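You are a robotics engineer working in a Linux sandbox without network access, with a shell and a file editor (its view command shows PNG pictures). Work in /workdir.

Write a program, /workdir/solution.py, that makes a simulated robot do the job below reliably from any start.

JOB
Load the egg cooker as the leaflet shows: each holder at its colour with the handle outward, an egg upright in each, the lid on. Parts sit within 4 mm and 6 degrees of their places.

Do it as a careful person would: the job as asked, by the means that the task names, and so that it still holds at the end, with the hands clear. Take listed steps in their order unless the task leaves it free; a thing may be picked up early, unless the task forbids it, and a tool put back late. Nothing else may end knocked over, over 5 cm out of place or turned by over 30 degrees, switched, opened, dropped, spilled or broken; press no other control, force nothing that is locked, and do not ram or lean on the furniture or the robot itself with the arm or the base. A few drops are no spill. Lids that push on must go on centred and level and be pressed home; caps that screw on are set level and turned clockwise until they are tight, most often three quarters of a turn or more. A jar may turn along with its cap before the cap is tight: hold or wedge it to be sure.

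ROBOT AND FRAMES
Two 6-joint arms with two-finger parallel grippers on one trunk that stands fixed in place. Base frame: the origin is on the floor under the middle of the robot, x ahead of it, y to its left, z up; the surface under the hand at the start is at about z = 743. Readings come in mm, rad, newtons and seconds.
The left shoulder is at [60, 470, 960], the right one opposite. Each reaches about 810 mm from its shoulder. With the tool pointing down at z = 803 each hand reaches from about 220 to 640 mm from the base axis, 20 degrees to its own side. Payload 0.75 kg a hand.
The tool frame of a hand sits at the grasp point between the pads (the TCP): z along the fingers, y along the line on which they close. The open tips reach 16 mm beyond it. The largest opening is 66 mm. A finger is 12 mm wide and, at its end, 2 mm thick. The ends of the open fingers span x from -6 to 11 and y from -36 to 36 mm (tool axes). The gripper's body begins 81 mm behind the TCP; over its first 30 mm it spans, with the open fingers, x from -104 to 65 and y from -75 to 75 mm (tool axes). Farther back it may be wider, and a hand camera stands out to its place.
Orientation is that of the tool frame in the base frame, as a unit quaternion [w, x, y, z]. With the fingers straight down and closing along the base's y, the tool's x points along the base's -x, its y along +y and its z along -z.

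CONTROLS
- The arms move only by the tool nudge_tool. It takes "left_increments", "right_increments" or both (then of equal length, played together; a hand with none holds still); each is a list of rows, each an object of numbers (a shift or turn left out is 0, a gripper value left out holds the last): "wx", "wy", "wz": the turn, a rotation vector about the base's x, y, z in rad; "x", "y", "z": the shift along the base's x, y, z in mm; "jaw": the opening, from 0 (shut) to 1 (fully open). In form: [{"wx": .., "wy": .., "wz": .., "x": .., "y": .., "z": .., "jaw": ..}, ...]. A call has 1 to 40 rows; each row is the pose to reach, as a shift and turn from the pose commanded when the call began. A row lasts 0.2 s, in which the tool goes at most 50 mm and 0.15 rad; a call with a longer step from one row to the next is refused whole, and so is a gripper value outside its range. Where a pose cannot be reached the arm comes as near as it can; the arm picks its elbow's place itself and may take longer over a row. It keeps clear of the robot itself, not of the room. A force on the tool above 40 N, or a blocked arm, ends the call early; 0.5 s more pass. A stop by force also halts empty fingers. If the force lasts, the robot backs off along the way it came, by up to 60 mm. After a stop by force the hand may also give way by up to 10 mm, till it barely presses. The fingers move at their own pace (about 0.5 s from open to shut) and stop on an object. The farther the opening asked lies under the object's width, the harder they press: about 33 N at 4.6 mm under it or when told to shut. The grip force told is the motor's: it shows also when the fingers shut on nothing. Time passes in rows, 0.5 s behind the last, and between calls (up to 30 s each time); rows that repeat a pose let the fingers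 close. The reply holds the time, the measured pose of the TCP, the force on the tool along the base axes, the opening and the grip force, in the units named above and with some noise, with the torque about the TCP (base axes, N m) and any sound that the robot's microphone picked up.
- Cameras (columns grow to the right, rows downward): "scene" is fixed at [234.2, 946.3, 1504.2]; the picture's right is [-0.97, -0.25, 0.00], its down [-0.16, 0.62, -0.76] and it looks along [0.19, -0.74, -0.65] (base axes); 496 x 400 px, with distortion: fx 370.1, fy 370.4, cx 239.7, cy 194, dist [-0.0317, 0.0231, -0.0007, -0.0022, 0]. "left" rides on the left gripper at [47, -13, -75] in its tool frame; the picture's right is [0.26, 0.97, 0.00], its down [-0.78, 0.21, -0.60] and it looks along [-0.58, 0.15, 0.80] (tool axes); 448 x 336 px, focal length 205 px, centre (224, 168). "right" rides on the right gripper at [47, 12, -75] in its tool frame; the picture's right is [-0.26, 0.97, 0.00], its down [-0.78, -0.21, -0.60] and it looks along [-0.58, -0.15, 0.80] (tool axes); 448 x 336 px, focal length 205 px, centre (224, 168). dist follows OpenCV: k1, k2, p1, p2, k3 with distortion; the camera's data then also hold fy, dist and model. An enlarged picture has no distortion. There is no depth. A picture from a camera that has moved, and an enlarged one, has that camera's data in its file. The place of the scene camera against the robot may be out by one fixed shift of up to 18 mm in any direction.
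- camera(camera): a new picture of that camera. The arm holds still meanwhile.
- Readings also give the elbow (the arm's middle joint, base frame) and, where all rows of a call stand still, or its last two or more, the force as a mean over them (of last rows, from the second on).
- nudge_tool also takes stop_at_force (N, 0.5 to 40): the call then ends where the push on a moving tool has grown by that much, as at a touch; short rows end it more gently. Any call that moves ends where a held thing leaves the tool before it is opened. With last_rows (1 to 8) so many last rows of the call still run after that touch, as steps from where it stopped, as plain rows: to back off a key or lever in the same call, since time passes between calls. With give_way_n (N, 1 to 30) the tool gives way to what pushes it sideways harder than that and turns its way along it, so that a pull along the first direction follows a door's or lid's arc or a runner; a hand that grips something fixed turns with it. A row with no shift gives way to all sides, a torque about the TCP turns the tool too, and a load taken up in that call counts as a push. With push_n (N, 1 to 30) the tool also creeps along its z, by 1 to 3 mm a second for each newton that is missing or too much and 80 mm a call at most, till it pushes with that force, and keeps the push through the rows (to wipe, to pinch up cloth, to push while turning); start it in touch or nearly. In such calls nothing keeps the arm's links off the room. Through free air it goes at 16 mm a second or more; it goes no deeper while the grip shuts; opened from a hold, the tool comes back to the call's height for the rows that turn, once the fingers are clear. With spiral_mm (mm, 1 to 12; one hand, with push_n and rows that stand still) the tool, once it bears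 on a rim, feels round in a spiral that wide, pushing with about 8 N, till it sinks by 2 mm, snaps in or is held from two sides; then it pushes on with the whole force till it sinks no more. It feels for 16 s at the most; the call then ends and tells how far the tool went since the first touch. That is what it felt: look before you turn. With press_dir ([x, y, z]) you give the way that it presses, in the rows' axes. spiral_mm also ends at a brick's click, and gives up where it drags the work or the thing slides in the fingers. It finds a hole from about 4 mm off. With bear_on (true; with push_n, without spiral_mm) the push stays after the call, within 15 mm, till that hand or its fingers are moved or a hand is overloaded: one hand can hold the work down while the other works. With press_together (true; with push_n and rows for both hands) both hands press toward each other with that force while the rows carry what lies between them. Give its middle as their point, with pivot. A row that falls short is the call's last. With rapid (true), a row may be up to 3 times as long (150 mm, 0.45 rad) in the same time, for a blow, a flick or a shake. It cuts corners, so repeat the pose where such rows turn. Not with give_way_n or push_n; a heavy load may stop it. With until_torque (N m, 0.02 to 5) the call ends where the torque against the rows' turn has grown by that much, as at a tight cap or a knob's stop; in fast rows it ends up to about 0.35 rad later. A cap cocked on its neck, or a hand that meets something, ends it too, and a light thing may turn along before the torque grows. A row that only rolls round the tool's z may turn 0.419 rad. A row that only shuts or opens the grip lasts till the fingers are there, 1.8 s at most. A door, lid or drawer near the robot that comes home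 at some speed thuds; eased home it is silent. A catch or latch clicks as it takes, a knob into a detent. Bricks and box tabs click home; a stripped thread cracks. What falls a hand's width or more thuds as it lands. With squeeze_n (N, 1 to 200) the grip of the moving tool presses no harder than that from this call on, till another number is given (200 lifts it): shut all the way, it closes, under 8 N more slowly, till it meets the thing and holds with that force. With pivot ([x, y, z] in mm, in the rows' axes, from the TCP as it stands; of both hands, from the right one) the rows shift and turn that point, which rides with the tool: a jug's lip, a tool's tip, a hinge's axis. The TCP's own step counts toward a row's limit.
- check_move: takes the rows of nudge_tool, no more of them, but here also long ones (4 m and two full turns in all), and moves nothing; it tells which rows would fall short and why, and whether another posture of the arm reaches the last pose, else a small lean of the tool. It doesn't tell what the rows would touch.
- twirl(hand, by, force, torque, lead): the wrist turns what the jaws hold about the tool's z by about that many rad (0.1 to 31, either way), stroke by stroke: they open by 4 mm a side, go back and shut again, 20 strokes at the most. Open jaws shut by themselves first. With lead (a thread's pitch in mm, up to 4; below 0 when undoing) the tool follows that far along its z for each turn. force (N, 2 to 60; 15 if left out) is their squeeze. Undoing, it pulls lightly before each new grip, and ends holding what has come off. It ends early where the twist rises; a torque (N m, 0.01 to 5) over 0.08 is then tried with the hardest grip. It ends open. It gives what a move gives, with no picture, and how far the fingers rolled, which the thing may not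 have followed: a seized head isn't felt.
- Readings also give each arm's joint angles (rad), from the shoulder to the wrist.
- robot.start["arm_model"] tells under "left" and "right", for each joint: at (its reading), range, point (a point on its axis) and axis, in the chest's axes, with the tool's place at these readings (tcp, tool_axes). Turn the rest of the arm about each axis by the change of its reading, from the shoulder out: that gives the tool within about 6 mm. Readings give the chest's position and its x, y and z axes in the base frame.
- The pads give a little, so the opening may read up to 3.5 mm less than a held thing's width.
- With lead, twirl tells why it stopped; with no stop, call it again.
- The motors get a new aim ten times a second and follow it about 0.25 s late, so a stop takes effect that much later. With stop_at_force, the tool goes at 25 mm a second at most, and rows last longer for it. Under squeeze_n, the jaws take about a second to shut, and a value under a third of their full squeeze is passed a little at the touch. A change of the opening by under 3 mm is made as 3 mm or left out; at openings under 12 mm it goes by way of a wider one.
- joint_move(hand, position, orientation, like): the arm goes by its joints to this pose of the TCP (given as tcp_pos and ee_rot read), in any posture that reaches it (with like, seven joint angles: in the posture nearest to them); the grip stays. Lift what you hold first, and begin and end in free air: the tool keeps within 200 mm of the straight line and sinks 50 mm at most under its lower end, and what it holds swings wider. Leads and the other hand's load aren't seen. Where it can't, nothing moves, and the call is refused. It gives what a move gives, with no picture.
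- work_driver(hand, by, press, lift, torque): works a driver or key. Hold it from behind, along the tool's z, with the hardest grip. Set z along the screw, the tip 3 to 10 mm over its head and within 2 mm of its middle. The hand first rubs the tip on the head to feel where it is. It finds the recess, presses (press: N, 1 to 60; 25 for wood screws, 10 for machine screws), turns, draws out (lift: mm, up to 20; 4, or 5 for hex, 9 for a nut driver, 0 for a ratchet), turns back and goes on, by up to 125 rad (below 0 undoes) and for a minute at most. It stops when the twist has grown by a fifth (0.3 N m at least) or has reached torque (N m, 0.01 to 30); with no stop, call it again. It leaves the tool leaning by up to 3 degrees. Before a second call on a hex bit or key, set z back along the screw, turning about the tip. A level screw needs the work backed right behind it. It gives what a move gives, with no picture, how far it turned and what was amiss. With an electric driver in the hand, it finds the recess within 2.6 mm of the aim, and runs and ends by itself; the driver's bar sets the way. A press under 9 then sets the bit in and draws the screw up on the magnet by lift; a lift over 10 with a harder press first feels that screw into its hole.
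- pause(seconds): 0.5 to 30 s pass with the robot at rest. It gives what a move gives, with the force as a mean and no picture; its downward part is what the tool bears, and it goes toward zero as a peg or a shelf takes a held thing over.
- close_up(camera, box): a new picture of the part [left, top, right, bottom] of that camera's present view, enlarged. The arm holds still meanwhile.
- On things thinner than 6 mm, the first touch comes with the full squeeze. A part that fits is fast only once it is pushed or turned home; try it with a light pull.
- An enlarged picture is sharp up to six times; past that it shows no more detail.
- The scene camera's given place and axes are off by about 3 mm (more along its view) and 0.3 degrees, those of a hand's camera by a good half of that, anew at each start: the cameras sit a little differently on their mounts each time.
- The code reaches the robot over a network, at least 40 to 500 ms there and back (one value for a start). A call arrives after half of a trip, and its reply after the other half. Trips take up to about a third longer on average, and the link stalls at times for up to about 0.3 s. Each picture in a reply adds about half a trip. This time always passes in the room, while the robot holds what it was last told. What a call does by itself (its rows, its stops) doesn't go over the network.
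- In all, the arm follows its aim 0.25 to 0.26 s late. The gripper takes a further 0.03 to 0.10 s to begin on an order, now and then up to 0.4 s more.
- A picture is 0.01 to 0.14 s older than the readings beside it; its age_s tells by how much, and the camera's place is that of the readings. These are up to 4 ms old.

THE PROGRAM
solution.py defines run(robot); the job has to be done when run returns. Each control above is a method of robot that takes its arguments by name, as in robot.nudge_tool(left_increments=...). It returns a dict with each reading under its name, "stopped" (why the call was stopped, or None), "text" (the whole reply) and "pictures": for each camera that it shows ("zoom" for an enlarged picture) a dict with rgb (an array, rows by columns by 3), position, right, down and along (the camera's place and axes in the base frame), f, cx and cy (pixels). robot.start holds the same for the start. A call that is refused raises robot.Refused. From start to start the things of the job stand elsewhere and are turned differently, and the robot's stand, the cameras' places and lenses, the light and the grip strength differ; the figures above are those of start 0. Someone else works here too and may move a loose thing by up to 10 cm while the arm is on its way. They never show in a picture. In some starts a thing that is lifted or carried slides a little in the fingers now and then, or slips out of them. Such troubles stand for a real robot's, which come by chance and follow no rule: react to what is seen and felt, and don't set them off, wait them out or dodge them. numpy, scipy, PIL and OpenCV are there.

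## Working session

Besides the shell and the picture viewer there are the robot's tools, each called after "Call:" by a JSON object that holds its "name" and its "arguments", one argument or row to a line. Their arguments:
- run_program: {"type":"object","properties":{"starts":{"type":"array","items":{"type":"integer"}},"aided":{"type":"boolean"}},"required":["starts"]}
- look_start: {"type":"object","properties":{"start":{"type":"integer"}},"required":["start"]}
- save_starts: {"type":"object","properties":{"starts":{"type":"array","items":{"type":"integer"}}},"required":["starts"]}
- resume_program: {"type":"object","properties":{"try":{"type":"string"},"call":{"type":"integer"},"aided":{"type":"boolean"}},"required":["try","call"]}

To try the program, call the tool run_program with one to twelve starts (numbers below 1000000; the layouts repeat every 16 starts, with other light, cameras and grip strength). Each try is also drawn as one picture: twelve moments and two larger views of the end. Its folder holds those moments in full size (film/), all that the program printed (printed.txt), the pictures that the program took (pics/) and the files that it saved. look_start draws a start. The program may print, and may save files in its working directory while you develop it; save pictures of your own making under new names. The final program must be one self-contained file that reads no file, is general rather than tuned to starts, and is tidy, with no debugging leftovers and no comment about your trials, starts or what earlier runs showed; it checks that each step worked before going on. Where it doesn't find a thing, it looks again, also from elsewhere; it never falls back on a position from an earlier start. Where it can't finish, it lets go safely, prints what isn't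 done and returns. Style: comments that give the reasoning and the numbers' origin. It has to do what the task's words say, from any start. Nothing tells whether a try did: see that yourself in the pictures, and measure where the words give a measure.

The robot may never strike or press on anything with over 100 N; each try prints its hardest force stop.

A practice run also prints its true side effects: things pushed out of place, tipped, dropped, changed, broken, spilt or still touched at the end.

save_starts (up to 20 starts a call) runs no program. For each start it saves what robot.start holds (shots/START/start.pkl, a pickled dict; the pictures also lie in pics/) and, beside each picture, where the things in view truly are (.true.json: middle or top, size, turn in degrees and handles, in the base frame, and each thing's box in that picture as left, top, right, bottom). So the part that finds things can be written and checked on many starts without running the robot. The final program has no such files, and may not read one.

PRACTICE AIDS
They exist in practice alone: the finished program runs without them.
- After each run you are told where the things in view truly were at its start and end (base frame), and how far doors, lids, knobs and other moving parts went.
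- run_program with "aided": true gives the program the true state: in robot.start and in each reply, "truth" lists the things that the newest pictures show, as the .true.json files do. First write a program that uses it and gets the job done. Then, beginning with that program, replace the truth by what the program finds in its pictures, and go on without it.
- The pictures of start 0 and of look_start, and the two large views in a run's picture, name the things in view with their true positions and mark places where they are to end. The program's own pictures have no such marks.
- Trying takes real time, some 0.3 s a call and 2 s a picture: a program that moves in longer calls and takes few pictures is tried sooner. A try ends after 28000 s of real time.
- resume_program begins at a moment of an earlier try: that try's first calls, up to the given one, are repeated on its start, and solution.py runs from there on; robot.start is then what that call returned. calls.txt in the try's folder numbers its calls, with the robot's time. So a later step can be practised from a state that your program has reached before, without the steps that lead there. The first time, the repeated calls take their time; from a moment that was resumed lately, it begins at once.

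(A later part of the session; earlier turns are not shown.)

```bash
cd /workdir && wc -l parts/* && cat parts/1_geometry.py parts/2_shapes.py
```

```text
    93 parts/1_geometry.py
   289 parts/2_shapes.py
   204 parts/3_vision.py
   336 parts/4_belief.py
   263 parts/5_arm.py
   366 parts/6_plan.py
   140 parts/7_look.py
   275 parts/8_transfer.py
   239 parts/9_job.py
   113 parts/debug.py
  2318 total
"""Load the egg cooker in the leaflet's order: guard, grid, six holders, six eggs, lid.

Every part is an edge model that is fitted to enlarged pictures.  All fits feed one Kalman
filter, which also learns the errors of the arms and cameras.  Most places lie beyond the reach
of a hand that points straight down, so grasps and paths are searched for against solid models.
Units: mm, rad, N.  A pose is a 4 x 4 matrix; most functions also take stacks of them.
"""
import contextlib
import functools
import itertools
from collections import Counter

import cv2
import numpy as np
from numpy.linalg import inv, norm
from scipy.optimize import linear_sum_assignment
from scipy.spatial.transform import Rotation

DEG = np.pi / 180
SIDES = (-1, 1)


class Trouble(Exception):
    """A step did not go as planned; the message tells what was seen or felt."""


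# ------------------------------------------------------------------------------------ geometry

def twist(step):
    """The pose for a shift and a rotation vector, given as six numbers."""
    step = np.asarray(step, float)
    rows = step.reshape(-1, 6)
    poses = np.tile(np.eye(4), (len(rows), 1, 1))
    poses[:, :3, :3] = Rotation.from_rotvec(rows[:, 3:]).as_matrix()
    poses[:, :3, 3] = rows[:, :3]
    return poses.reshape(step.shape[:-1] + (4, 4))


cached_twist = functools.lru_cache(256)(twist)


def untwist(pose):
    return np.concatenate([pose[..., :3, 3],
                           Rotation.from_matrix(pose[..., :3, :3]).as_rotvec()], -1)


def shift(x=0.0, y=0.0, z=0.0):
    offset = np.stack(np.broadcast_arrays(x, y, z), -1)
    poses = np.tile(np.eye(4), offset.shape[:-1] + (1, 1))
    poses[..., :3, 3] = offset
    return poses


def about(axis, angle):
    """The pose turned by `angle` about the axis "x", "y" or "z"."""
    i, j = {"x": (1, 2), "y": (2, 0), "z": (0, 1)}[axis]
    poses = np.tile(np.eye(4), np.shape(angle) + (1, 1))
    poses[..., i, i] = poses[..., j, j] = np.cos(angle)
    poses[..., j, i] = np.sin(angle)
    poses[..., i, j] = -np.sin(angle)
    return poses


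def flat(x, y, z, yaw):
    return shift(x, y, z) @ about("z", yaw)


def moved(pose, points):
    """Points of a frame, expressed in the frame that holds its pose."""
    return points @ np.swapaxes(pose[..., :3, :3], -1, -2) + pose[..., None, :3, 3]


def unit(vectors):
    return vectors / (norm(vectors, axis=-1, keepdims=True) + 1e-12)


def yaw_of(pose):
    return np.arctan2(pose[..., 1, 0], pose[..., 0, 0])


def tilt_of(pose):
    return np.arccos(np.clip(pose[..., 2, 2], -1, 1))


def wrapped(angle, period=2 * np.pi):
    return (angle + period / 2) % period - period / 2


def lattice(*axes):
    """All combinations of the axes' values, one to a row."""
    return np.stack(np.meshgrid(*axes, indexing="ij"), -1).reshape(-1, len(axes))


# -------------------------------------------------------------------------------------- shapes
# An edge sample is nine numbers: its place, its direction and the way to its brighter side
# (zero where that depends on the light).  All sizes were measured in enlarged pictures.

def line(start, end, count, bright=(0, 0, 0)):
    start, end = np.array(start, float), np.array(end, float)
    places = start + np.outer((np.arange(count) + 0.5) / count, end - start)
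    return np.c_[places, np.tile(np.r_[unit(end - start), bright], (count, 1))]


def rectangle(x, y, z, half_x, half_y, spacing, inside=0):
    """A level rectangle; `inside` is 1 if it is brighter than what surrounds it, -1 if darker."""
    count_x, count_y = (max(1, round(2 * half / spacing)) for half in (half_x, half_y))
    edges = []
    for side in SIDES:
        at_x, at_y = x + side * half_x, y + side * half_y
        edges += [line((x - half_x, at_y, z), (x + half_x, at_y, z), count_x,
                       (0, -side * inside, 0)),
                  line((at_x, y - half_y, z), (at_x, y + half_y, z), count_y,
                       (-side * inside, 0, 0))]
    return np.vstack(edges)


def circle(x, y, z, radius, count, inside=0):
    angle = (np.arange(count) + 0.5) * 2 * np.pi / count
    out = np.c_[np.cos(angle), np.sin(angle), np.zeros(count)]
    return np.c_[(x, y, z) + radius * out, np.cross((0, 0, 1), out), -inside * out]


def box(x, y, half_x, half_y, bottom, top):
    return x - half_x, y - half_y, bottom, x + half_x, y + half_y, top


def box_skin(corners, spacing):
    """Points that cover the surface of a box."""
    low, high = np.array(corners[:3], float), np.array(corners[3:], float)
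    points = lattice(*(np.linspace(a, b, int(np.ceil((b - a) / spacing)) + 1)
                       for a, b in zip(low, high)))
    return points[(np.isclose(points, low) | np.isclose(points, high)).any(1)]


def turned_body(radii, heights):
    """The farthest point in given directions of a convex body that is round about z."""
    def farthest(directions):
        level = norm(directions[:, :2], axis=1)
        best = (np.outer(level, radii) + np.outer(directions[:, 2], heights)).argmax(1)
        return np.c_[unit(directions[:, :2]) * np.take(radii, best)[:, None],
                     np.take(heights, best)]
    return farthest


def silhouette(farthest, count, eye):
    """Evenly spread edge samples on the outline of a convex body as seen from `eye`."""
    sight = unit(farthest(np.array([[1.0, 1, 1], [-1, -1, -1]])).mean(0) - eye)
    across = unit(np.cross(sight, np.eye(3)[np.abs(sight).argmin()]))
    angle = np.arange(48) * 2 * np.pi / 48
    fan = np.outer(np.cos(angle), across) + np.outer(np.sin(angle), np.cross(sight, across))
    normals = fan
    for _ in range(2):  # in perspective the grazing rays spread, and the normals lean with them
        rays = farthest(normals) - eye
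        normals = unit(fan - np.outer((rays * fan).sum(1) / (rays @ sight), sight))
    corners = farthest(normals)
    chords = np.roll(corners, -1, 0) - corners
    lengths = norm(np.cross(chords, sight), axis=1) + 1e-9
    run = np.r_[0, np.cumsum(lengths)]
    wanted = (np.arange(count) + 0.5) / count * run[-1]
    index = np.searchsorted(run, wanted) - 1
    places = corners[index] + chords[index] * ((wanted - run[index]) / lengths[index])[:, None]
    along = unit(np.cross((normals + np.roll(normals, -1, 0))[index], places - eye))
    return np.c_[places, along, np.zeros((count, 3))]


class Shape:
    """What a kind of thing looks like (edges, one curved body) and fills (boxes, balls)."""

    def __init__(self, edges=(), boxes=(), balls=(), curved=None, period=2 * np.pi, clear=False,
                 toppled=(), leaning=(), spacing=13):
        self.edges = np.vstack(list(edges) + [np.zeros((0, 9))])
        self.boxes = np.array(boxes, float).reshape(-1, 6)
        self.balls = np.array(balls, float).reshape(-1, 4)
        self.curved = curved    # its farthest-point function and its number of samples
        self.period = period    # the turn about z after which it looks the same; 0 if round
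        self.clear = clear      # whether it hides none of its own edges
        directions = unit(box_skin((-1, -1, -1, 1, 1, 1), 0.7))
        self.skin = np.vstack([box_skin(corners, spacing) for corners in self.boxes]
                              + [ball[:3] + ball[3] * directions for ball in self.balls])
        self.low, self.high = self.skin.min(0), self.skin.max(0)
        self.corners = lattice(*zip(self.low, self.high))
        self.radius = norm(self.skin[:, :2], axis=1).max()
        # Its poses on a table: upright, then those after a fall; and those against a neighbour.
        self.rests = [np.eye(4)] + [self.grounded(turn) for turn in toppled]
        self.leans = [self.grounded(turn) for turn in leaning]

    def grounded(self, turn):
        skin = moved(turn, self.skin)
        return shift(*-skin[:, :2].mean(0), -skin[:, 2].min()) @ turn

    def seen_from(self, eye, stride=1):
        """The edge samples that the shape itself does not hide."""
        edges = self.edges[::stride]
        if not self.clear:
            edges = edges[~self.hides(edges[:, :3], eye, -0.15)]
        return np.vstack([edges, silhouette(*self.curved, eye)[::stride]]) if self.curved else edges

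    def hides(self, points, eye, grown):
        """Whether the shape, grown by so much, lies between each point and the eye."""
        rays = (eye - points)[:, None] + 1e-9
        near = (self.boxes[:, :3] - grown - points[:, None]) / rays
        far = (self.boxes[:, 3:] + grown - points[:, None]) / rays
        enter, leave = np.minimum(near, far).max(2), np.maximum(near, far).min(2)
        to_ball = self.balls[:, :3] - points[:, None]
        share = np.clip((to_ball * rays).sum(2) / (rays * rays).sum(2), 0, 1)
        miss = norm(to_ball - share[..., None] * rays, axis=2)
        return (((enter < leave) & (leave > 0) & (enter < 1)).any(1)
                | (miss < self.balls[:, 3] + grown).any(1))

    def distance(self, points):
        """How far each point is from the solid; below zero inside it."""
        nearest = np.full(len(points), np.inf, np.float32)
        columns = np.ascontiguousarray(points.T, np.float32)
        for corners in self.boxes.astype(np.float32):
            gap = np.maximum(corners[:3, None] - columns, columns - corners[3:, None])
            nearest = np.minimum(nearest, norm(np.maximum(gap, 0), axis=0)
                                 + np.minimum(gap.max(0), 0))
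        for ball in self.balls.astype(np.float32):
            nearest = np.minimum(nearest, norm(columns - ball[:3, None], axis=0) - ball[3])
        return nearest


# Each shape has its origin in the middle of its underside.  The cooker's x runs along it and its
# y away from the side with the label.
RIM, FLOOR = 110.0, 30.0    # the cooker's rim and the floor of its 204 x 142 mm well
GUARD_PLATE = 12.0          # top of the guard's plate, on which the grid and the holders stand
GRID_WALL = 22.0
RING, RING_HOLE = 21.0, 19.5    # top of a holder's ring plate, and the radius of its hole
KNOB = np.array([0, 29, 101.0])   # middle of a holder's 18 x 12 x 26 mm handle
HANDLE = np.vstack([KNOB + lattice((-8, 0, 8), (-5, 5), (-12, -4, 4, 12)),     # 1 mm deep in it
                    lattice((-5, 5), [24], np.arange(24, 88, 8))])
EGG_IN_RING, EGG_IN_BOARD = 5.5, 6.0    # height of an egg's underside there
EGG_WAIST = 24.5            # height of an egg's widest part
LID_RIB = 5.0               # the ribs under the lid sink so far into the well
COLUMNS, ROW = (70, 0, -70), 39     # the cells, in the leaflet's order of columns
MARK_ROW = 82.5             # the colour marks on the rim


def fin_edges(bottom, top):
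    """The 44 x 4 mm fin by which the guard and the grid are carried."""
    return [rectangle(0, 0, top, 22, 2, 5)] + [line((x, y, bottom), (x, y, top), 3)
                                               for x in (-22, 22) for y in (-2, 2)]


def cooker_shape():
    edges = [rectangle(0, 0, RIM, 102, 71, 4, -1), rectangle(0, 0, RIM - 2, 119.8, 91.7, 12),
             rectangle(0, 0, 0, 120, 92, 16)]
    edges += [rectangle(x, side * MARK_ROW, RIM + 0.5, 16, 5.5, 4.5)
              for x in COLUMNS for side in SIDES]
    edges += [line((-100, -92.5, z), (100, -92.5, z), 16) for z in (35.4, 85)]   # the label
    edges += [line((x, -92.5, 35.4), (x, -92.5, 85), 6) for x in (-100, 100)]
    walls = []
    for side in SIDES:   # the upper outer edges are rounded, hence the narrower top layer
        walls += [box(0, side * 81.5, 120, 10.5, 0, RIM - 2), box(side * 111, 0, 9, 71, 0, RIM - 2),
                  box(0, side * 80, 117, 9, RIM - 3, RIM),
                  box(side * 109.5, 0, 7.5, 71, RIM - 3, RIM)]
    return Shape(edges, walls + [box(0, 0, 102, 71, 0, FLOOR), box(0, 0, 144, 12, 0, 5)])


def guard_shape():
    """Only a few of its holes are used, since they fit just as well a whole row further on."""
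    edges = [circle(9.79 * i, 9.55 * j, GUARD_PLATE, 2.7, 4, -1)
             for i in range(-9, 10, 3) for j in ((-6, -2, 2, 6) if i % 2 else (-4, 4))]
    edges += [rectangle(0, 0, GUARD_PLATE - 1, 100.5, 69.5, 3)]    # its outline as seen aslant
    feet = [box(90 * i, 57 * j, 5, 5, 0, GUARD_PLATE - 2) for i in SIDES for j in SIDES]
    return Shape(edges + fin_edges(GUARD_PLATE, 34),
                 [box(0, 0, 100, 69, GUARD_PLATE - 2, GUARD_PLATE),
                  box(0, 0, 22, 2, GUARD_PLATE, 34)] + feet, period=np.pi)


def grid_shape():
    edges = fin_edges(27, 52) + [rectangle(0, 0, 27, 28, 12, 8)]
    walls = [box(0, 0, 22, 2, 27, 52), box(0, 0, 28, 12, 24, 27)]
    for y in (-ROW, ROW):
        edges += [rectangle(0, y, GRID_WALL, 99.5, 29.5, 6), rectangle(0, y, 0, 99.5, 29.5, 8, -1)]
        walls += [box(0, y + side * 28.25, 99.5, 1.25, 0, GRID_WALL) for side in SIDES]
        for x in COLUMNS:
            edges += [rectangle(x, y, GRID_WALL, 27, 27, 9, -1), rectangle(x, y, 0, 27, 27, 9, 1)]
            walls += [box(x + side * 28.25, y, 1.25, 27, 0, GRID_WALL) for side in SIDES]
    return Shape(edges, walls, period=np.pi)


def holder_shape():
    edges = [rectangle(0, 0, RING, 25, 25, 4), rectangle(0, 0, 3, 25, 25, 7),
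             circle(0, 0, RING, RING_HOLE, 28)]
    edges += [line((side * 6, 24, 24), (side * 6, 24, 86), 14) for side in SIDES]
    solids = [box(0, 0, 25, 25, 0, 3), box(0, 0, 25, 25, RING - 2, RING),
              box(0, 24, 5.6, 1, 3, 88), box(0, KNOB[1], 9, 6, 88, 114)]
    falls = [about("y", 100 * DEG), about("y", -100 * DEG), about("x", 117 * DEG),
             about("x", -84 * DEG)]     # on a plate's edge and the handle
    leans = [*about("x", np.arange(-24, -80, -15) * DEG),   # mostly toward the heavy handle
             *about("y", np.array([-70, -45, 45, 70]) * DEG)]
    return Shape(edges, solids, toppled=falls, leaning=leans,
                 curved=(lambda way: KNOB + np.sign(way) * (6, 3, 10) + 3 * unit(way), 36))


def egg_shape():
    angle = np.linspace(0, np.pi, 120)
    radii = 21.37 * np.abs(np.sin(angle)) ** 1.07 * (1 + 0.15 * np.cos(angle))
    balls = [(0, 0, 20, 19.8), (0, 0, 25, 21.5), (0, 0, 34, 19), (0, 0, 43, 13.7)]
    return Shape(balls=balls, curved=(turned_body(radii, 28.5 * (1 - np.cos(angle))), 64),
                 period=0, toppled=[about("y", 90 * DEG)])


def lid_shape():
    edges = [rectangle(0, 0, 7.5, 114, 58, 6)]
    edges += [rectangle(side * 97.5, 0, LID_RIB, 3, 50, 8, 1) for side in SIDES]
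    solids = [box(0, 0, 114, 58, LID_RIB, 9), box(0, 0, 9, 9, 9, 32)]
    solids += [box(side * 97.5, 0, 2.5, 50, 0, LID_RIB) for side in SIDES]
    knob = turned_body((8.5, 10.2, 10.9, 10.9, 10.2, 8.5), (20, 20.7, 22.4, 29.6, 31.3, 32))
    return Shape(edges, solids, curved=(knob, 32), period=np.pi, clear=True)


def board_shape():
    holes = [circle(x, y, 20, 18, 8) for x in (-33, 33) for y in (-66, 0, 66)]
    return Shape([rectangle(0, 0, 20, 66, 100, 6), rectangle(0, 0, 0, 66, 100, 8)] + holes,
                 [box(0, 0, 66, 100, 0, 20)], period=np.pi)


def leaflet_shape():
    """A 420 x 302 mm card that leans back by 30 degrees, with the frames round its drawings."""
    def at(x, up):
        return x, up * np.sin(30 * DEG), up * np.cos(30 * DEG)
    edges = [line(at(-201, up), at(201, up), 20) for up in (0, 96, 184, 272, 302)]
    edges += [line(at(x, 8), at(x, 272), 16) for x in (-210, 0, 210)]
    edges += [line(at(x, 96), at(x, 272), 10) for x in (-100.5, 100.5)]
    steps = [(-210, at(0, up + 20)[1], at(0, up)[2], 210, 170, at(0, up + 20)[2])
             for up in range(0, 300, 20)]
    return Shape(edges, steps, clear=True)


COOKER, GUARD, GRID, HOLDER = cooker_shape(), guard_shape(), grid_shape(), holder_shape()
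EGG, LID, BOARD, LEAFLET = egg_shape(), lid_shape(), board_shape(), leaflet_shape()
NAMES = {COOKER: "cooker", LEAFLET: "leaflet", GUARD: "element guard", GRID: "holder grid",
         LID: "lid", BOARD: "egg board", HOLDER: "holder", EGG: "egg"}
# The robot's shoulders and the plate that carries them, which overhangs the table (base frame).
PEDESTAL = Shape(boxes=[box(75, 0, 105, 605, 775, 835)]
                 + [box(60, 470 * side, 70, 70, 835, 1030) for side in SIDES], spacing=200)

# A finger in cross-sections: tool z, its x from and to, and its inner and outer face counted from
# half the opening.  The inner faces lean, so flat things are held by the very tips.
FINGER = np.array([(16, -3, 9, 0, 2), (0, -8, 12, 1.2, 8), (-15, -14, 15, 2.3, 14),
                   (-30, -19, 18, 3.4, 21), (-38, -22, 21, 4, 23.5), (-47, -25, 27, 4.7, 25.5),
                   (-57, -28, 28, 5.5, 26.5), (-66, -21, 21, 6, 26.5), (-73, -21, 21, 6.5, 26.5)])
TIP = np.array([3.0, 0, 16])    # midway between the finger tips, in the tool frame
# The rest of the hand: rail, its top plate, hand camera, the housing opposite, neck and wrist.
HAND = Shape(boxes=[box(0, 0, 19, 77, -100, -73), box(0, 0, 34, 45, -104, -95),
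                    box(52, 0, 13, 26, -96, -74), box(-88, 0, 27, 27, -138, -93),
                    box(-14, 0, 28, 20, -135, -88), box(0, 0, 30, 30, -225, -135)], spacing=27)


def finger_bounds(heights):
    return [np.interp(-heights, -FINGER[:, 0], column) for column in FINGER.T[1:]]


def finger_sections(opening, heights):
    """Points round both fingers at the given tool heights: [finger, height, point, xyz]."""
    low, high, inner, outer = finger_bounds(heights)
    ring = [np.c_[low + (high - low) * share, face + opening / 2, heights]
            for face in (inner, outer) for share in (0, 1 / 3, 2 / 3, 1)]
    return np.stack(ring, 1) * np.array([[1, -1, 1], [1, 1, 1]])[:, None, None]


def hand_distance(points, opening):
    """How far each set of points in the tool frame is from the fingers and the hand."""
    x, y, z = np.moveaxis(points, -1, 0)
    low, high, inner, outer = finger_bounds(z)
    y = np.abs(y) - np.reshape(opening, (-1, 1)) / 2
    gaps = np.array([np.maximum(low - x, x - high), np.maximum(inner - y, y - outer), z - TIP[2]])
    fingers = norm(np.maximum(gaps, 0), axis=0) + np.minimum(gaps.max(0), 0)
    return np.minimum(np.where(z < FINGER[-1, 0], np.inf, fingers),
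                      HAND.distance(points.reshape(-1, 3)).reshape(z.shape)).min(1)


def hand_skin(opening):
    """Points that cover the fingers and the hand, for one opening or for many."""
    heights = np.array([16, 10, 4, -2, -8, -14, -20, -27, -35, -45, -55, -66])
    fingers = finger_sections(0, heights).reshape(-1, 3)
    sides = np.repeat([-0.5, 0.5, 0], [len(fingers) // 2] * 2 + [len(HAND.skin)])
    return np.vstack([fingers, HAND.skin]) + np.multiply.outer(opening, np.outer(sides, (0, 1, 0)))
```

```bash
cd /workdir && cat parts/3_vision.py
```

```text
# -------------------------------------------------------------------------------------- vision

def camera_pose(picture):
    pose = shift(*picture["position"])
    axes = np.c_[picture["right"], picture["down"], picture["along"]]
    pose[:3, :3] = Rotation.from_matrix(axes).as_matrix()
    return pose


def sample(image, pixels, method=cv2.INTER_LINEAR, border=cv2.BORDER_CONSTANT):
    """The image's values at a table of pixel positions."""
    if not np.size(pixels):
        return np.zeros(np.shape(pixels)[:2] + image.shape[2:])
    return cv2.remap(image, np.asarray(pixels, np.float32), None, method, borderMode=border)


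class View:
    """An undistorted picture.  Poses given to it are those of a shape in the camera's frame.

    `blockers` are pairs of a shape and its pose that may hide the shape looked for.
    """

    def __init__(self, rgb, focal, centre, camera):
        self.image = cv2.GaussianBlur(np.asarray(rgb, np.float32), (0, 0), 0.7)
        self.focal, self.camera = focal, camera
        self.centre = np.float32(centre) - 0.5   # OpenCV counts from a pixel's middle
        self.free = np.zeros(rgb.shape[:2], np.uint8)
        self.free[3:-3, 3:-3] = 1
        self.fields = {}

    def pixels(self, points):
        return points[..., :2] * (self.focal / np.maximum(points[..., 2:], 1)) + self.centre

    def cover(self, points, margin):
        """Leave out of all fits what the convex hull of these points covers."""
        hull = cv2.convexHull(np.clip(self.pixels(points), -2e4, 2e4).astype(np.int32))
        cv2.fillConvexPoly(self.free, hull, 0)
        cv2.polylines(self.free, [hull], True, 0, 2 * int(margin) + 1)

    def is_free(self, points):
        return sample(self.free, self.pixels(points)[None], cv2.INTER_NEAREST)[0] > 0

    def visible(self, shape, pose, blockers, in_picture=True):
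        edges = shape.seen_from(inv(pose)[:3, 3])
        if in_picture:
            edges = edges[self.is_free(moved(pose, edges[:, :3]))]
        return edges[~self.blocked(moved(pose, edges[:, :3]), blockers)]

    @staticmethod
    def blocked(points, blockers):
        hidden = np.zeros(len(points), bool)
        for shape, pose in blockers:
            middle = moved(pose, shape.corners).mean(0)
            if (norm(np.cross(unit(points), middle), axis=1) < norm(shape.high - shape.low) / 2).any():
                back = inv(pose)
                hidden |= shape.hides(moved(back, points), back[:3, 3], 0.5)
        return hidden

    def normals(self, pose, edges):
        """Each sample's pixel, its normal in the picture and the sign of its brighter side."""
        places = self.pixels(moved(pose, edges[:, :3]))
        along, bright = (self.pixels(moved(pose, edges[:, :3] + 0.1 * edges[:, k:k + 3])) - places
                         for k in (3, 6))
        normals = unit(along)[:, ::-1] * (-1, 1)
        return places, normals, np.sign((bright * normals).sum(1))

    def field(self, blur):
        """Edge directions as (cos, sin) of the doubled angle, spread over `blur` pixels.

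        Returns the field and the factor by which it is smaller than the picture.
        """
        level = max(0, round(2 * np.log2(blur)))
        if not self.fields:
            smooth = cv2.GaussianBlur(self.image, (0, 0), 0.8)
            dx, dy = cv2.Sobel(smooth, -1, 1, 0, scale=1 / 8), cv2.Sobel(smooth, -1, 0, 1, scale=1 / 8)
            doubled = np.dstack([(dx * dx - dy * dy).sum(2), 2 * (dx * dy).sum(2)])
            # Edges count alike whatever their contrast, once it is well over the grain.
            self.fields["sharp"] = doubled * (self.free / (norm(doubled, axis=2) + 12))[..., None]
        if level not in self.fields:
            blur = 2 ** (level / 2)
            scale = min(1, 1.5 / blur)
            small = cv2.resize(self.fields["sharp"], None, fx=scale, fy=scale,
                               interpolation=cv2.INTER_AREA)
            self.fields[level] = cv2.GaussianBlur(small, (0, 0), blur * scale) * (1 + blur / 2), scale
        return self.fields[level]

    def agreement(self, pose, edges, points, blur):
        """How well the picture's edges agree with each set of `points`: `edges` moved a little."""
        field, scale = self.field(blur)
        normal_x, normal_y = self.normals(pose, edges)[1].T
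        wanted = np.c_[normal_x ** 2 - normal_y ** 2, 2 * normal_x * normal_y].astype(np.float32)
        lens = np.diag([self.focal * scale, self.focal * scale, 1, 0])[:3]
        lens[:2, 2] = (self.centre + 0.5) * scale - 0.5
        found = sample(field, cv2.perspectiveTransform(points, lens))
        return found.reshape(len(points), -1) @ wanted.ravel() / len(edges)

    def seek(self, shape, pose, spread, blockers):
        """Promising poses among many drawn round `pose` with the covariance `spread`.

        The wider that leaves the search, the more are given; none if the pose is certain.
        """
        edges = self.visible(shape, pose, blockers, in_picture=False)
        edges = edges[::1 + len(edges) // 150]
        if len(edges) < 10:
            return
        steps = np.random.default_rng(0).normal(size=(3000, 6)) @ np.linalg.cholesky(spread).T
        steps[0] = 0
        pixels = self.pixels(moved(pose @ twist(steps[:100]), edges[:, :3]))
        scatter = np.median(norm(pixels - pixels[0], axis=2))
        unlikely = 0.004 * (steps @ inv(spread) * steps).sum(1)

        def ranked(middle, scale):
            poses = middle @ twist(scale * steps)
            blur = max(1, scale * scatter / 6)
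            scores = self.agreement(middle, edges, moved(poses, edges[:, :3]), blur)
            return poses[np.argsort(scale ** 2 * unlikely - scores)]

        if scatter > 1.5:
            for best in ranked(pose, 1.3)[:int(np.clip(scatter / 4, 1, 8))]:
                for scale in (0.5, 0.2, 0.08):
                    if scale * scatter > 2:
                        best = ranked(best, scale)[0]
                yield best

    def nearest_edges(self, pose, edges, reach):
        """Search along each sample's normal: the edge's pixel, the normal, and if there is one."""
        places, normals, signs = self.normals(pose, edges)
        offsets = np.arange(-reach - 3, reach + 3.01, 0.5)
        track = places[:, None] + offsets[:, None] * normals[:, None]
        sideways = (normals[:, ::-1] * (-1, 1))[:, None]
        left, middle, right = (sample(self.image, track + k * sideways, cv2.INTER_CUBIC,
                                      cv2.BORDER_REPLICATE) for k in (-1.5, 0, 1.5))
        profile = (left + middle + right) / 3
        slope = profile[:, 2:] - profile[:, :-2]
        strength = np.where(signs[:, None] == 0, np.sqrt((slope ** 2).mean(2)),
                            slope.mean(2) * signs[:, None])
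        before, here, after = strength[:, 4:-6], strength[:, 5:-5], strength[:, 6:-4]
        askew = np.sqrt(((right - left)[:, 6:-6] ** 2).mean(2)) / 3
        # The share of the slope that is left 2.5 pixels away tells shading from an outline.
        soft = ((slope[:, :-10] + slope[:, 10:]) * slope[:, 5:-5]).mean(2) / (2 * here ** 2 + 1e-6)
        sharp = np.abs(here) * np.clip(1 - soft / 0.6, 0, 1) ** 2
        # A peak of over 2 grey levels a pixel that runs within about 30 degrees of the edge.
        peak = (here > before) & (here >= after) & (here > 2) & (askew < 0.6 * here) & (sharp > 0)
        merit = peak * sharp ** 0.5 * np.exp(-(offsets[6:-6] / reach) ** 2)
        best = np.arange(len(edges)), merit.argmax(1)
        bend = np.minimum(before[best] - 2 * here[best] + after[best], -1e-6)
        offset = offsets[6:-6][best[1]] + np.clip(0.25 * (before[best] - after[best]) / bend, -1, 1)
        return places + offset[:, None] * normals, normals, peak[best]

    def fit(self, shape, start, expected, spread, blockers):
        """Move the shape from `start` onto the picture's edges, given where it is expected.

        Returns the pose, the information matrix that the edges add, the share of the visible
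        samples that lie on an edge, and their number.
        """
        pose, prior = start, inv(spread)
        per_mm = self.focal / max(moved(start, shape.corners)[:, 2].mean(), 60)
        tolerance = max(1.1, 0.6 * per_mm)   # the models are good to about 0.6 mm
        for reach in np.ceil(np.array([6, 3.5, 2, 2]) * tolerance):
            edges = self.visible(shape, pose, blockers)
            if len(edges) < 10:
                return pose, np.zeros((6, 6)), 0.0, 0
            targets, normals, found = self.nearest_edges(pose, edges, reach)
            for width in reach * np.array([0.5, 0.4, 0.3, 0.25]):
                points = moved(pose, edges[:, :3])
                misses = ((targets - self.pixels(points)) * normals).sum(1)
                depth = points[:, 2:]
                pull = np.c_[normals, -(normals * points[:, :2] / depth).sum(1)] * self.focal / depth
                pull = pull @ pose[:3, :3]
                slopes = np.c_[pull, np.cross(edges[:, :3], pull)]
                # Robust weights; neighbouring samples err alike, so each counts for a third.
                weights = found / (1 + (misses / width) ** 2) ** 2 / (3 * (tolerance / 2) ** 2)
                information = slopes.T @ (slopes * weights[:, None])
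                gradient = slopes.T @ (weights * misses) - prior @ untwist(inv(expected) @ pose)
                pose = pose @ twist(np.linalg.solve(information + prior, gradient))
        hits = int((found & (np.abs(misses) < tolerance)).sum())
        return pose, information, hits / len(edges), hits

    def shows(self, points, world):
        """Which of these points of the base frame can be seen."""
        points = moved(inv(self.camera.pose), points)
        return self.is_free(points) & ~self.blocked(points, world.blockers(self))

    def colour(self, points, blockers=()):
        """The median colour at those of the points that can be seen, or None."""
        seen = self.is_free(points) & ~self.blocked(points, blockers)
        if seen.mean() < 0.3:
            return None
        return np.median(sample(self.image, self.pixels(points[seen])[None])[0], 0)


def colour_name(colour, metal, grey):
    """Name a handle's or a mark's colour.  Bare metal beside it tells the light's cast and
    strength; `grey` is the brightness against that metal that parts black from white."""
    if colour is None or metal is None:
        return None
    relative = (colour + 5) / (metal + 5)   # the offset keeps grain from tinting black
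    hue, saturation, value = cv2.cvtColor(np.float32([[relative]]), cv2.COLOR_RGB2HSV)[0, 0]
    if saturation < 0.24:
        return "white" if value > grey else "black"
    hues = {"red": 0, "yellow": 52, "green": 125, "blue": 215}
    return min(hues, key=lambda name: abs(wrapped(hue - hues[name], 360)))
```

```bash
cd /workdir && cat parts/4_belief.py
```

```text
# ------------------------------------------------------------------------------ what is where

class Belief:
    """A Kalman filter over the errors of all frames, six numbers to a frame."""

    def __init__(self):
        self.errors = np.zeros(0)
        self.covariance = np.zeros((0, 0))

    def new_slot(self):
        self.errors = np.pad(self.errors, (0, 6))
        self.covariance = np.pad(self.covariance, (0, 6))
        return np.arange(len(self.errors) - 6, len(self.errors))

    def predict(self, camera, frame):
        """The frame's pose as the camera should see it, and its derivatives by the errors."""
        expected = inv(camera.pose) @ frame.pose
        slopes = np.zeros((6, len(self.errors)))
        for index in np.union1d(camera.slots(), frame.slots()):
            self.errors[index] += 1e-5
            slopes[:, index] = untwist(inv(camera.pose @ expected) @ frame.pose) / 1e-5
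            self.errors[index] -= 1e-5
        return expected, slopes

    def correct(self, slopes, spread, step, information):
        """Take in a fit that moved a predicted pose with covariance `spread` by `step`."""
        gain = self.covariance @ slopes.T @ inv(spread)
        self.errors += gain @ step
        self.covariance -= gain @ (spread - inv(inv(spread) + information)) @ gain.T
        self.covariance = (self.covariance + self.covariance.T) / 2


def doubt(level, height, tilt, yaw):
    """Standard deviations of a pose's six numbers, from mm and degrees."""
    return np.array([level, level, height, tilt * DEG, tilt * DEG, yaw * DEG])


class Frame:
    """A pose relative to a parent frame (None for the base), with an error that is estimated."""

    def __init__(self, belief, parent, base, deviation):
        self.belief, self.slot = belief, belief.new_slot()
        self.parent, self.base = parent, base
        self.fade(0, deviation)

    @property
    def local(self):
        return self.base @ cached_twist(tuple(self.belief.errors[self.slot]))

    @property
    def pose(self):
        return self.parent.pose @ self.local if self.parent else self.local

    def slots(self):
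        return np.r_[self.parent.slots(), self.slot] if self.parent else self.slot

    def attach(self, parent, pose):
        """From now on the frame rides on `parent`, starting from `pose` in the base frame."""
        self.parent, self.base = parent, inv(parent.pose) @ pose
        self.fade(0, np.zeros(6))

    def loosen(self, deviation, axes=None):
        """Add doubt, along and about its own axes or those of another pose in the base frame."""
        axes = np.eye(4) if axes is None else inv(self.pose) @ axes
        turn, lever = axes[:3, :3], np.cross(axes[:3, 3], axes[:3, :3].T).T
        factor = np.block([[turn, lever], [0 * turn, turn]]) * deviation
        self.belief.covariance[np.ix_(self.slot, self.slot)] += factor @ factor.T

    def fade(self, kept, deviation):
        """Forget the error's estimate but for the share `kept`."""
        self.belief.errors[self.slot] *= kept
        self.belief.covariance[self.slot] *= kept
        self.belief.covariance[:, self.slot] *= kept
        self.loosen(np.sqrt(1 - kept ** 2) * deviation)


class Thing(Frame):
    def __init__(self, shape, parent, pose):
        super().__init__(parent.belief, parent, inv(parent.pose) @ pose, np.zeros(6))
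        self.shape = shape
        self.votes = Counter()  # a holder's colour as the pictures have shown it
        self.tries = 0          # how often the robot has set about moving it

    @property
    def colour(self):
        return max(self.votes, key=self.votes.get, default=None)

    @property
    def in_cooker(self):
        return is_of_cooker(self.parent)

    @property
    def middle(self):
        return moved(self.pose, self.shape.corners).mean(0)

    def surroundings(self, margin):
        """The corners of a box round the thing."""
        corners = moved(self.pose, self.shape.corners)
        return corners + margin * np.sign(corners - self.middle)

    def __str__(self):
        return f"{self.colour} holder" if self.colour else NAMES[self.shape]


def is_of_cooker(frame):
    """Whether the frame is the cooker, or a thing that it carries."""
    return isinstance(frame, Thing) and (frame.shape is COOKER or frame.in_cooker)


WORK_AREA = (190, -720, 950, 860)   # x and y from and to: what the arms reach, and a little more
SPOTS = lattice(np.arange(230, 860, 40), np.arange(-560, 780, 40), [0])     # for searching it
FIT_NOISE = doubt(0.2, 0.3, 0.15, 0.1)  # what the models' own errors leave open in one picture
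# How far a thing may slide, in the tool's axes: mainly along the pads and round the closing line.
SLIDE = np.array([3, 0.2, 3, 1.5 * DEG, 6 * DEG, 1 * DEG])
# Shares of samples that lie on an edge.  A true fit has 0.6 even in a poor picture, but a wide
# search finds as much in clutter.  Beyond a clean fit there is no need to search on.
GOOD_FIT, SURE_FIT, CLEAN_FIT = 0.55, 0.7, 0.88


def around(spot, half_width):
    return np.r_[spot[:2] - half_width, spot[:2] + half_width]


def handle_colour(view, pose, blockers):
    handle = KNOB + lattice((-3, 3), (-2, 2), (-6, 0, 6))
    ring = circle(0, 0, RING, 23, 12)[:, :3]
    colours = (view.colour(moved(pose, points), blockers) for points in (handle, ring))
    return colour_name(*colours, 0.42)      # its upright faces get half the light of a level one


class World:
    """The things found so far, and the means to find and follow them in pictures."""

    def __init__(self):
        self.belief = Belief()
        self.table = Frame(self.belief, None, shift(z=743), doubt(0, 10, 0, 0))
        self.things = []
        self.vacated = {}   # shape: the place from which such a thing has last gone
        self.unseen = np.ones(len(SPOTS))   # the chance that a missing thing there was overlooked

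    def all(self, shape):
        return [thing for thing in self.things if thing.shape is shape]

    @property
    def height(self):
        return self.table.pose[2, 3]

    def forget(self, thing):
        debug_say("forget", thing, thing.pose[:3, 3])  # DEBUG
        self.things.remove(thing)
        self.vacated[thing.shape] = np.r_[thing.middle[:2], self.height]
        self.unseen[:] = 1

    def is_new_colour(self, name, but=None):
        return name and name not in [thing.colour for thing in self.things if thing is not but]

    def blockers(self, view, but=None):
        back = inv(view.camera.pose)
        return [(thing.shape, back @ thing.pose) for thing in self.things if thing is not but]

    def share_in_view(self, view, thing):
        pose = inv(view.camera.pose) @ thing.pose
        return (len(view.visible(thing.shape, pose, self.blockers(view, thing)))
                / len(thing.shape.seen_from(inv(pose)[:3, 3])))

    def match(self, view, thing, seek=True):
        """Fit the thing to a picture.  Returns the fit's merit (0 if the thing is not there, 1 for
        a clean fit just where expected), the pose, and the arguments for correcting the belief."""
        expected, slopes = self.belief.predict(view.camera, thing)
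        spread = slopes @ self.belief.covariance @ slopes.T + np.diag(FIT_NOISE ** 2)
        # Distance comes from apparent size, which blur and bevels falsify by about 0.15 mm a side.
        sight = inv(expected)[:3, 3] * 0.15 / thing.shape.radius
        spread[:3, :3] += np.outer(sight, sight)
        blockers, fits = self.blockers(view, thing), []
        restarts = view.seek(thing.shape, expected, spread, blockers) if seek else ()
        for start in itertools.chain([expected], restarts):
            pose, information, quality, hits = view.fit(thing.shape, start, expected, spread, blockers)
            step = untwist(inv(expected) @ pose)
            surprise = step @ inv(spread) @ step    # 6 is usual for six numbers
            merit = quality ** 2 * np.exp(-surprise / 25)
            fits.append((merit * hits ** 0.5, merit, quality, hits, surprise, pose, step, information))
            if len(fits) > 1 and quality > CLEAN_FIT:
                break
        _, merit, quality, hits, surprise, pose, step, information = max(fits, key=lambda fit: fit[0])
        debug_fit(view, thing, pose, blockers, quality, hits, step, surprise)  # DEBUG
        needed = SURE_FIT if len(fits) > 4 and thing.shape is COOKER else GOOD_FIT
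        good = quality >= needed and hits >= 20 and surprise < 40
        return good * merit, pose, (slopes, spread, step, information)

    def observe(self, view, thing, nudged=False, seek=True):
        """Correct all estimates by a picture of the thing; False if it is not where expected.

        With `nudged` it may have been pushed or have slid a little, if that fits clearly better.
        """
        merit, pose, correction = self.match(view, thing, seek)
        if nudged and merit < 0.6:
            before = self.belief.covariance.copy()
            if thing.parent is self.table and tilt_of(thing.pose) < 5 * DEG:
                thing.loosen(doubt(6, 0, 0, 6))
            elif thing.parent is self.table or thing.in_cooker:
                thing.loosen(doubt(4, 4, 5, 5), shift(*thing.middle))
            elif thing.parent is view.camera.parent:
                thing.loosen(SLIDE, thing.parent.pose @ shift(*TIP))
            else:   # the hand's own camera tells how it is held, so it is the hand that is off
                thing.parent.loosen(doubt(5, 5, 1, 1))
            loose = self.match(view, thing)
            if merit < 0.6 * loose[0]:
                merit, pose, correction = loose
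            else:
                self.belief.covariance = before
        if merit:
            self.belief.correct(*correction)
        if merit and thing.shape is HOLDER and not thing.tries:     # later the hand shades it
            name = handle_colour(view, pose, self.blockers(view, thing))
            if self.is_new_colour(name, thing):
                thing.votes[name] += view.focal / pose[2, 3]
        return merit > 0

    def candidates(self, view, shape, rest, area):
        """Places and turns on the table at which the picture resembles the shape, best first."""
        back, skin = inv(view.camera.pose), moved(rest, shape.skin)
        radius = norm(skin[:, :2], axis=1).max()
        period = shape.period if rest is shape.rests[0] else 2 * np.pi
        step = 4 if radius < 60 else 6
        yaws = np.arange(0, period or 1e-3, 1.5 * step / radius)
        if shape in (LEAFLET, COOKER):      # their print faces the robot, more or less
            yaws = yaws[np.sin(yaws) < (-0.6 if shape is LEAFLET else 0)]
        side = 24 * step    # within a patch this wide the shape shows the same edges
        offsets = lattice(*[np.arange(0, side, step) - side / 2] * 2, [0])
        found = []
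        for x, y in lattice(np.arange(area[0], area[2], side), np.arange(area[1], area[3], side)):
            middle = np.array([x + side / 2, y + side / 2, self.height])
            places = middle + offsets
            usable = view.is_free(moved(back, places + (0, 0, min(skin[:, 2].max(), 30))))
            for thing in self.things:
                if {thing.shape, shape} != {EGG, BOARD}:
                    local = moved(inv(thing.pose), places + (0, 0, 10))
                    usable &= ((local < thing.shape.low) | (local > thing.shape.high)).any(1)
            if not usable.any():
                continue
            places, slides = places[usable], np.float32(offsets[usable] @ back[:3, :3].T)
            for yaw in yaws:
                pose = back @ flat(*middle, yaw) @ rest
                edges = shape.seen_from(inv(pose)[:3, 3], 1 + len(shape.edges) // 100)
                points = np.repeat(slides[:, None], len(edges), 1)
                points += np.float32(moved(pose, edges[:, :3]))
                blur = 0.55 * step * view.focal / max(pose[2, 3], 100)
                scores = view.agreement(pose, edges, points, blur)
                found += [(scores[k], *places[k], yaw)
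                          for k in np.argsort(-scores)[:2 if period else 60]]
        chosen = []
        for _, x, y, z, yaw in sorted(found, reverse=True)[:3000]:
            if all(np.hypot(x - a, y - b) > 2.5 * step
                   or abs(wrapped(yaw - c, period or 1)) * radius > 5 * step for a, b, c in chosen):
                chosen.append((x, y, yaw))
                yield back @ flat(x, y, z, yaw) @ rest

    def discover(self, view, shape, wanted, area):
        """Add up to `wanted` things of this shape that are on the table and not yet known.

        Once such a thing has gone from where it was, toppled ones are looked for as well, and
        leaning ones near that place.
        """
        fits, blockers, searches = [], self.blockers(view), [(shape.rests[0], area)]
        if shape in self.vacated:
            searches += [(rest, area) for rest in shape.rests[1:]]
            searches += [(lean, around(self.vacated[shape], 140)) for lean in shape.leans]
        for rest, patch in searches:
            deviation = doubt(8, 4, 0.3, 8) if rest is shape.rests[0] else doubt(7, 7, 6, 6)
            spread = np.diag(deviation ** 2)
            for pose in itertools.islice(self.candidates(view, shape, rest, patch), 8 + 8 * wanted):
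                start = next(view.seek(shape, pose, spread / 6, blockers), pose)
                pose, _, quality, hits = view.fit(shape, start, pose, spread, blockers)
                fits.append((quality ** 2 * hits, pose, spread, rest))
        for _, pose, spread, rest in sorted(fits, key=lambda fit: -fit[0]):
            # Those taken meanwhile may hide parts of this one, so it is judged anew.
            pose, _, quality, hits = view.fit(shape, pose, pose, spread / 9, self.blockers(view))
            needed = 0.3 * len(shape.seen_from(inv(pose)[:3, 3]))
            debug_cand(view, shape, pose, quality, hits, needed)  # DEBUG
            if hits >= needed and quality >= (SURE_FIT if hits < 150 else GOOD_FIT):
                wanted -= self.admit(view, shape, rest, pose)
            if not wanted:
                break

    def admit(self, view, shape, rest, pose):
        """Make a thing of a fit if its colour is right and its place is free."""
        blockers, height = self.blockers(view), self.height
        if any(rest is lean for lean in shape.leans):   # any angle is possible, so the fit's holds
            rest = shape.grounded(view.camera.pose @ pose)
        found, upright = view.camera.pose @ pose @ inv(rest), rest is shape.rests[0]
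        deviation = doubt(30, 0.3, 0.1, 10) if upright else doubt(30, 2, 4, 10)
        if shape is HOLDER and not self.is_new_colour(handle_colour(view, pose, blockers)):
            return False
        if shape is EGG:
            shell = view.colour(moved(pose, lattice((-8, 0, 8), (-8, 0, 8), (26, 38))), blockers)
            if shell is None or shell[0] < 80 or shell[0] < 1.15 * shell[2]:   # brown and lit
                return False
            if any((np.abs((inv(board.pose) @ found)[:2, 3]) < BOARD.high[:2]).all()
                   for board in self.all(BOARD)):
                height += EGG_IN_BOARD if upright else 2 * EGG_IN_BOARD
                if EGG in self.vacated:     # after a fall it may lean in its hole
                    deviation = doubt(30, 2, 12, 10)
        eye = view.camera.pose[:3, 3]   # slide it along the line of sight onto what it stands on
        place = eye + (found[:3, 3] - eye) * (height - eye[2]) / (found[2, 3] - eye[2])
        standing = flat(*place, yaw_of(found)) @ rest
        others = [thing for thing in self.things if {thing.shape, shape} != {EGG, BOARD}]
        middle = moved(standing, shape.corners).mean(0)
        if (clearance(moved(standing, shape.skin)[None], others)[0] < -4
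                or any(norm(thing.middle - middle) < 30 for thing in others)):
            return False
        thing = Thing(shape, self.table, standing)
        thing.loosen(deviation, shift(*middle))
        if not self.observe(view, thing, seek=False):
            return False
        self.things.append(thing)
        debug_say("found", thing, thing.middle, round(tilt_of(thing.pose) / DEG))  # DEBUG
        return True


def clearance(points, things, limit=25.0):
    """For each set of points, its least distance from the things' solids, up to `limit`."""
    flat_points = points.reshape(-1, 3)
    x, y, z = columns = np.ascontiguousarray(flat_points.T, np.float32)
    lowest, highest = columns.min(1), columns.max(1)
    nearest = np.full(len(flat_points), limit, np.float32)
    for shape, pose in [(thing.shape, thing.pose) for thing in things] + [(PEDESTAL, np.eye(4))]:
        corners = moved(pose, shape.corners)
        low, high = corners.min(0) - limit, corners.max(0) + limit
        if (low < highest).all() and (high > lowest).all():
            near = np.flatnonzero((z < high[2]) & (x > low[0]) & (x < high[0])
                                  & (y > low[1]) & (y < high[1]))
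            nearest[near] = np.minimum(nearest[near],
                                       shape.distance(moved(inv(pose), flat_points[near])))
    return nearest.reshape(points.shape[:-1]).min(-1)
```

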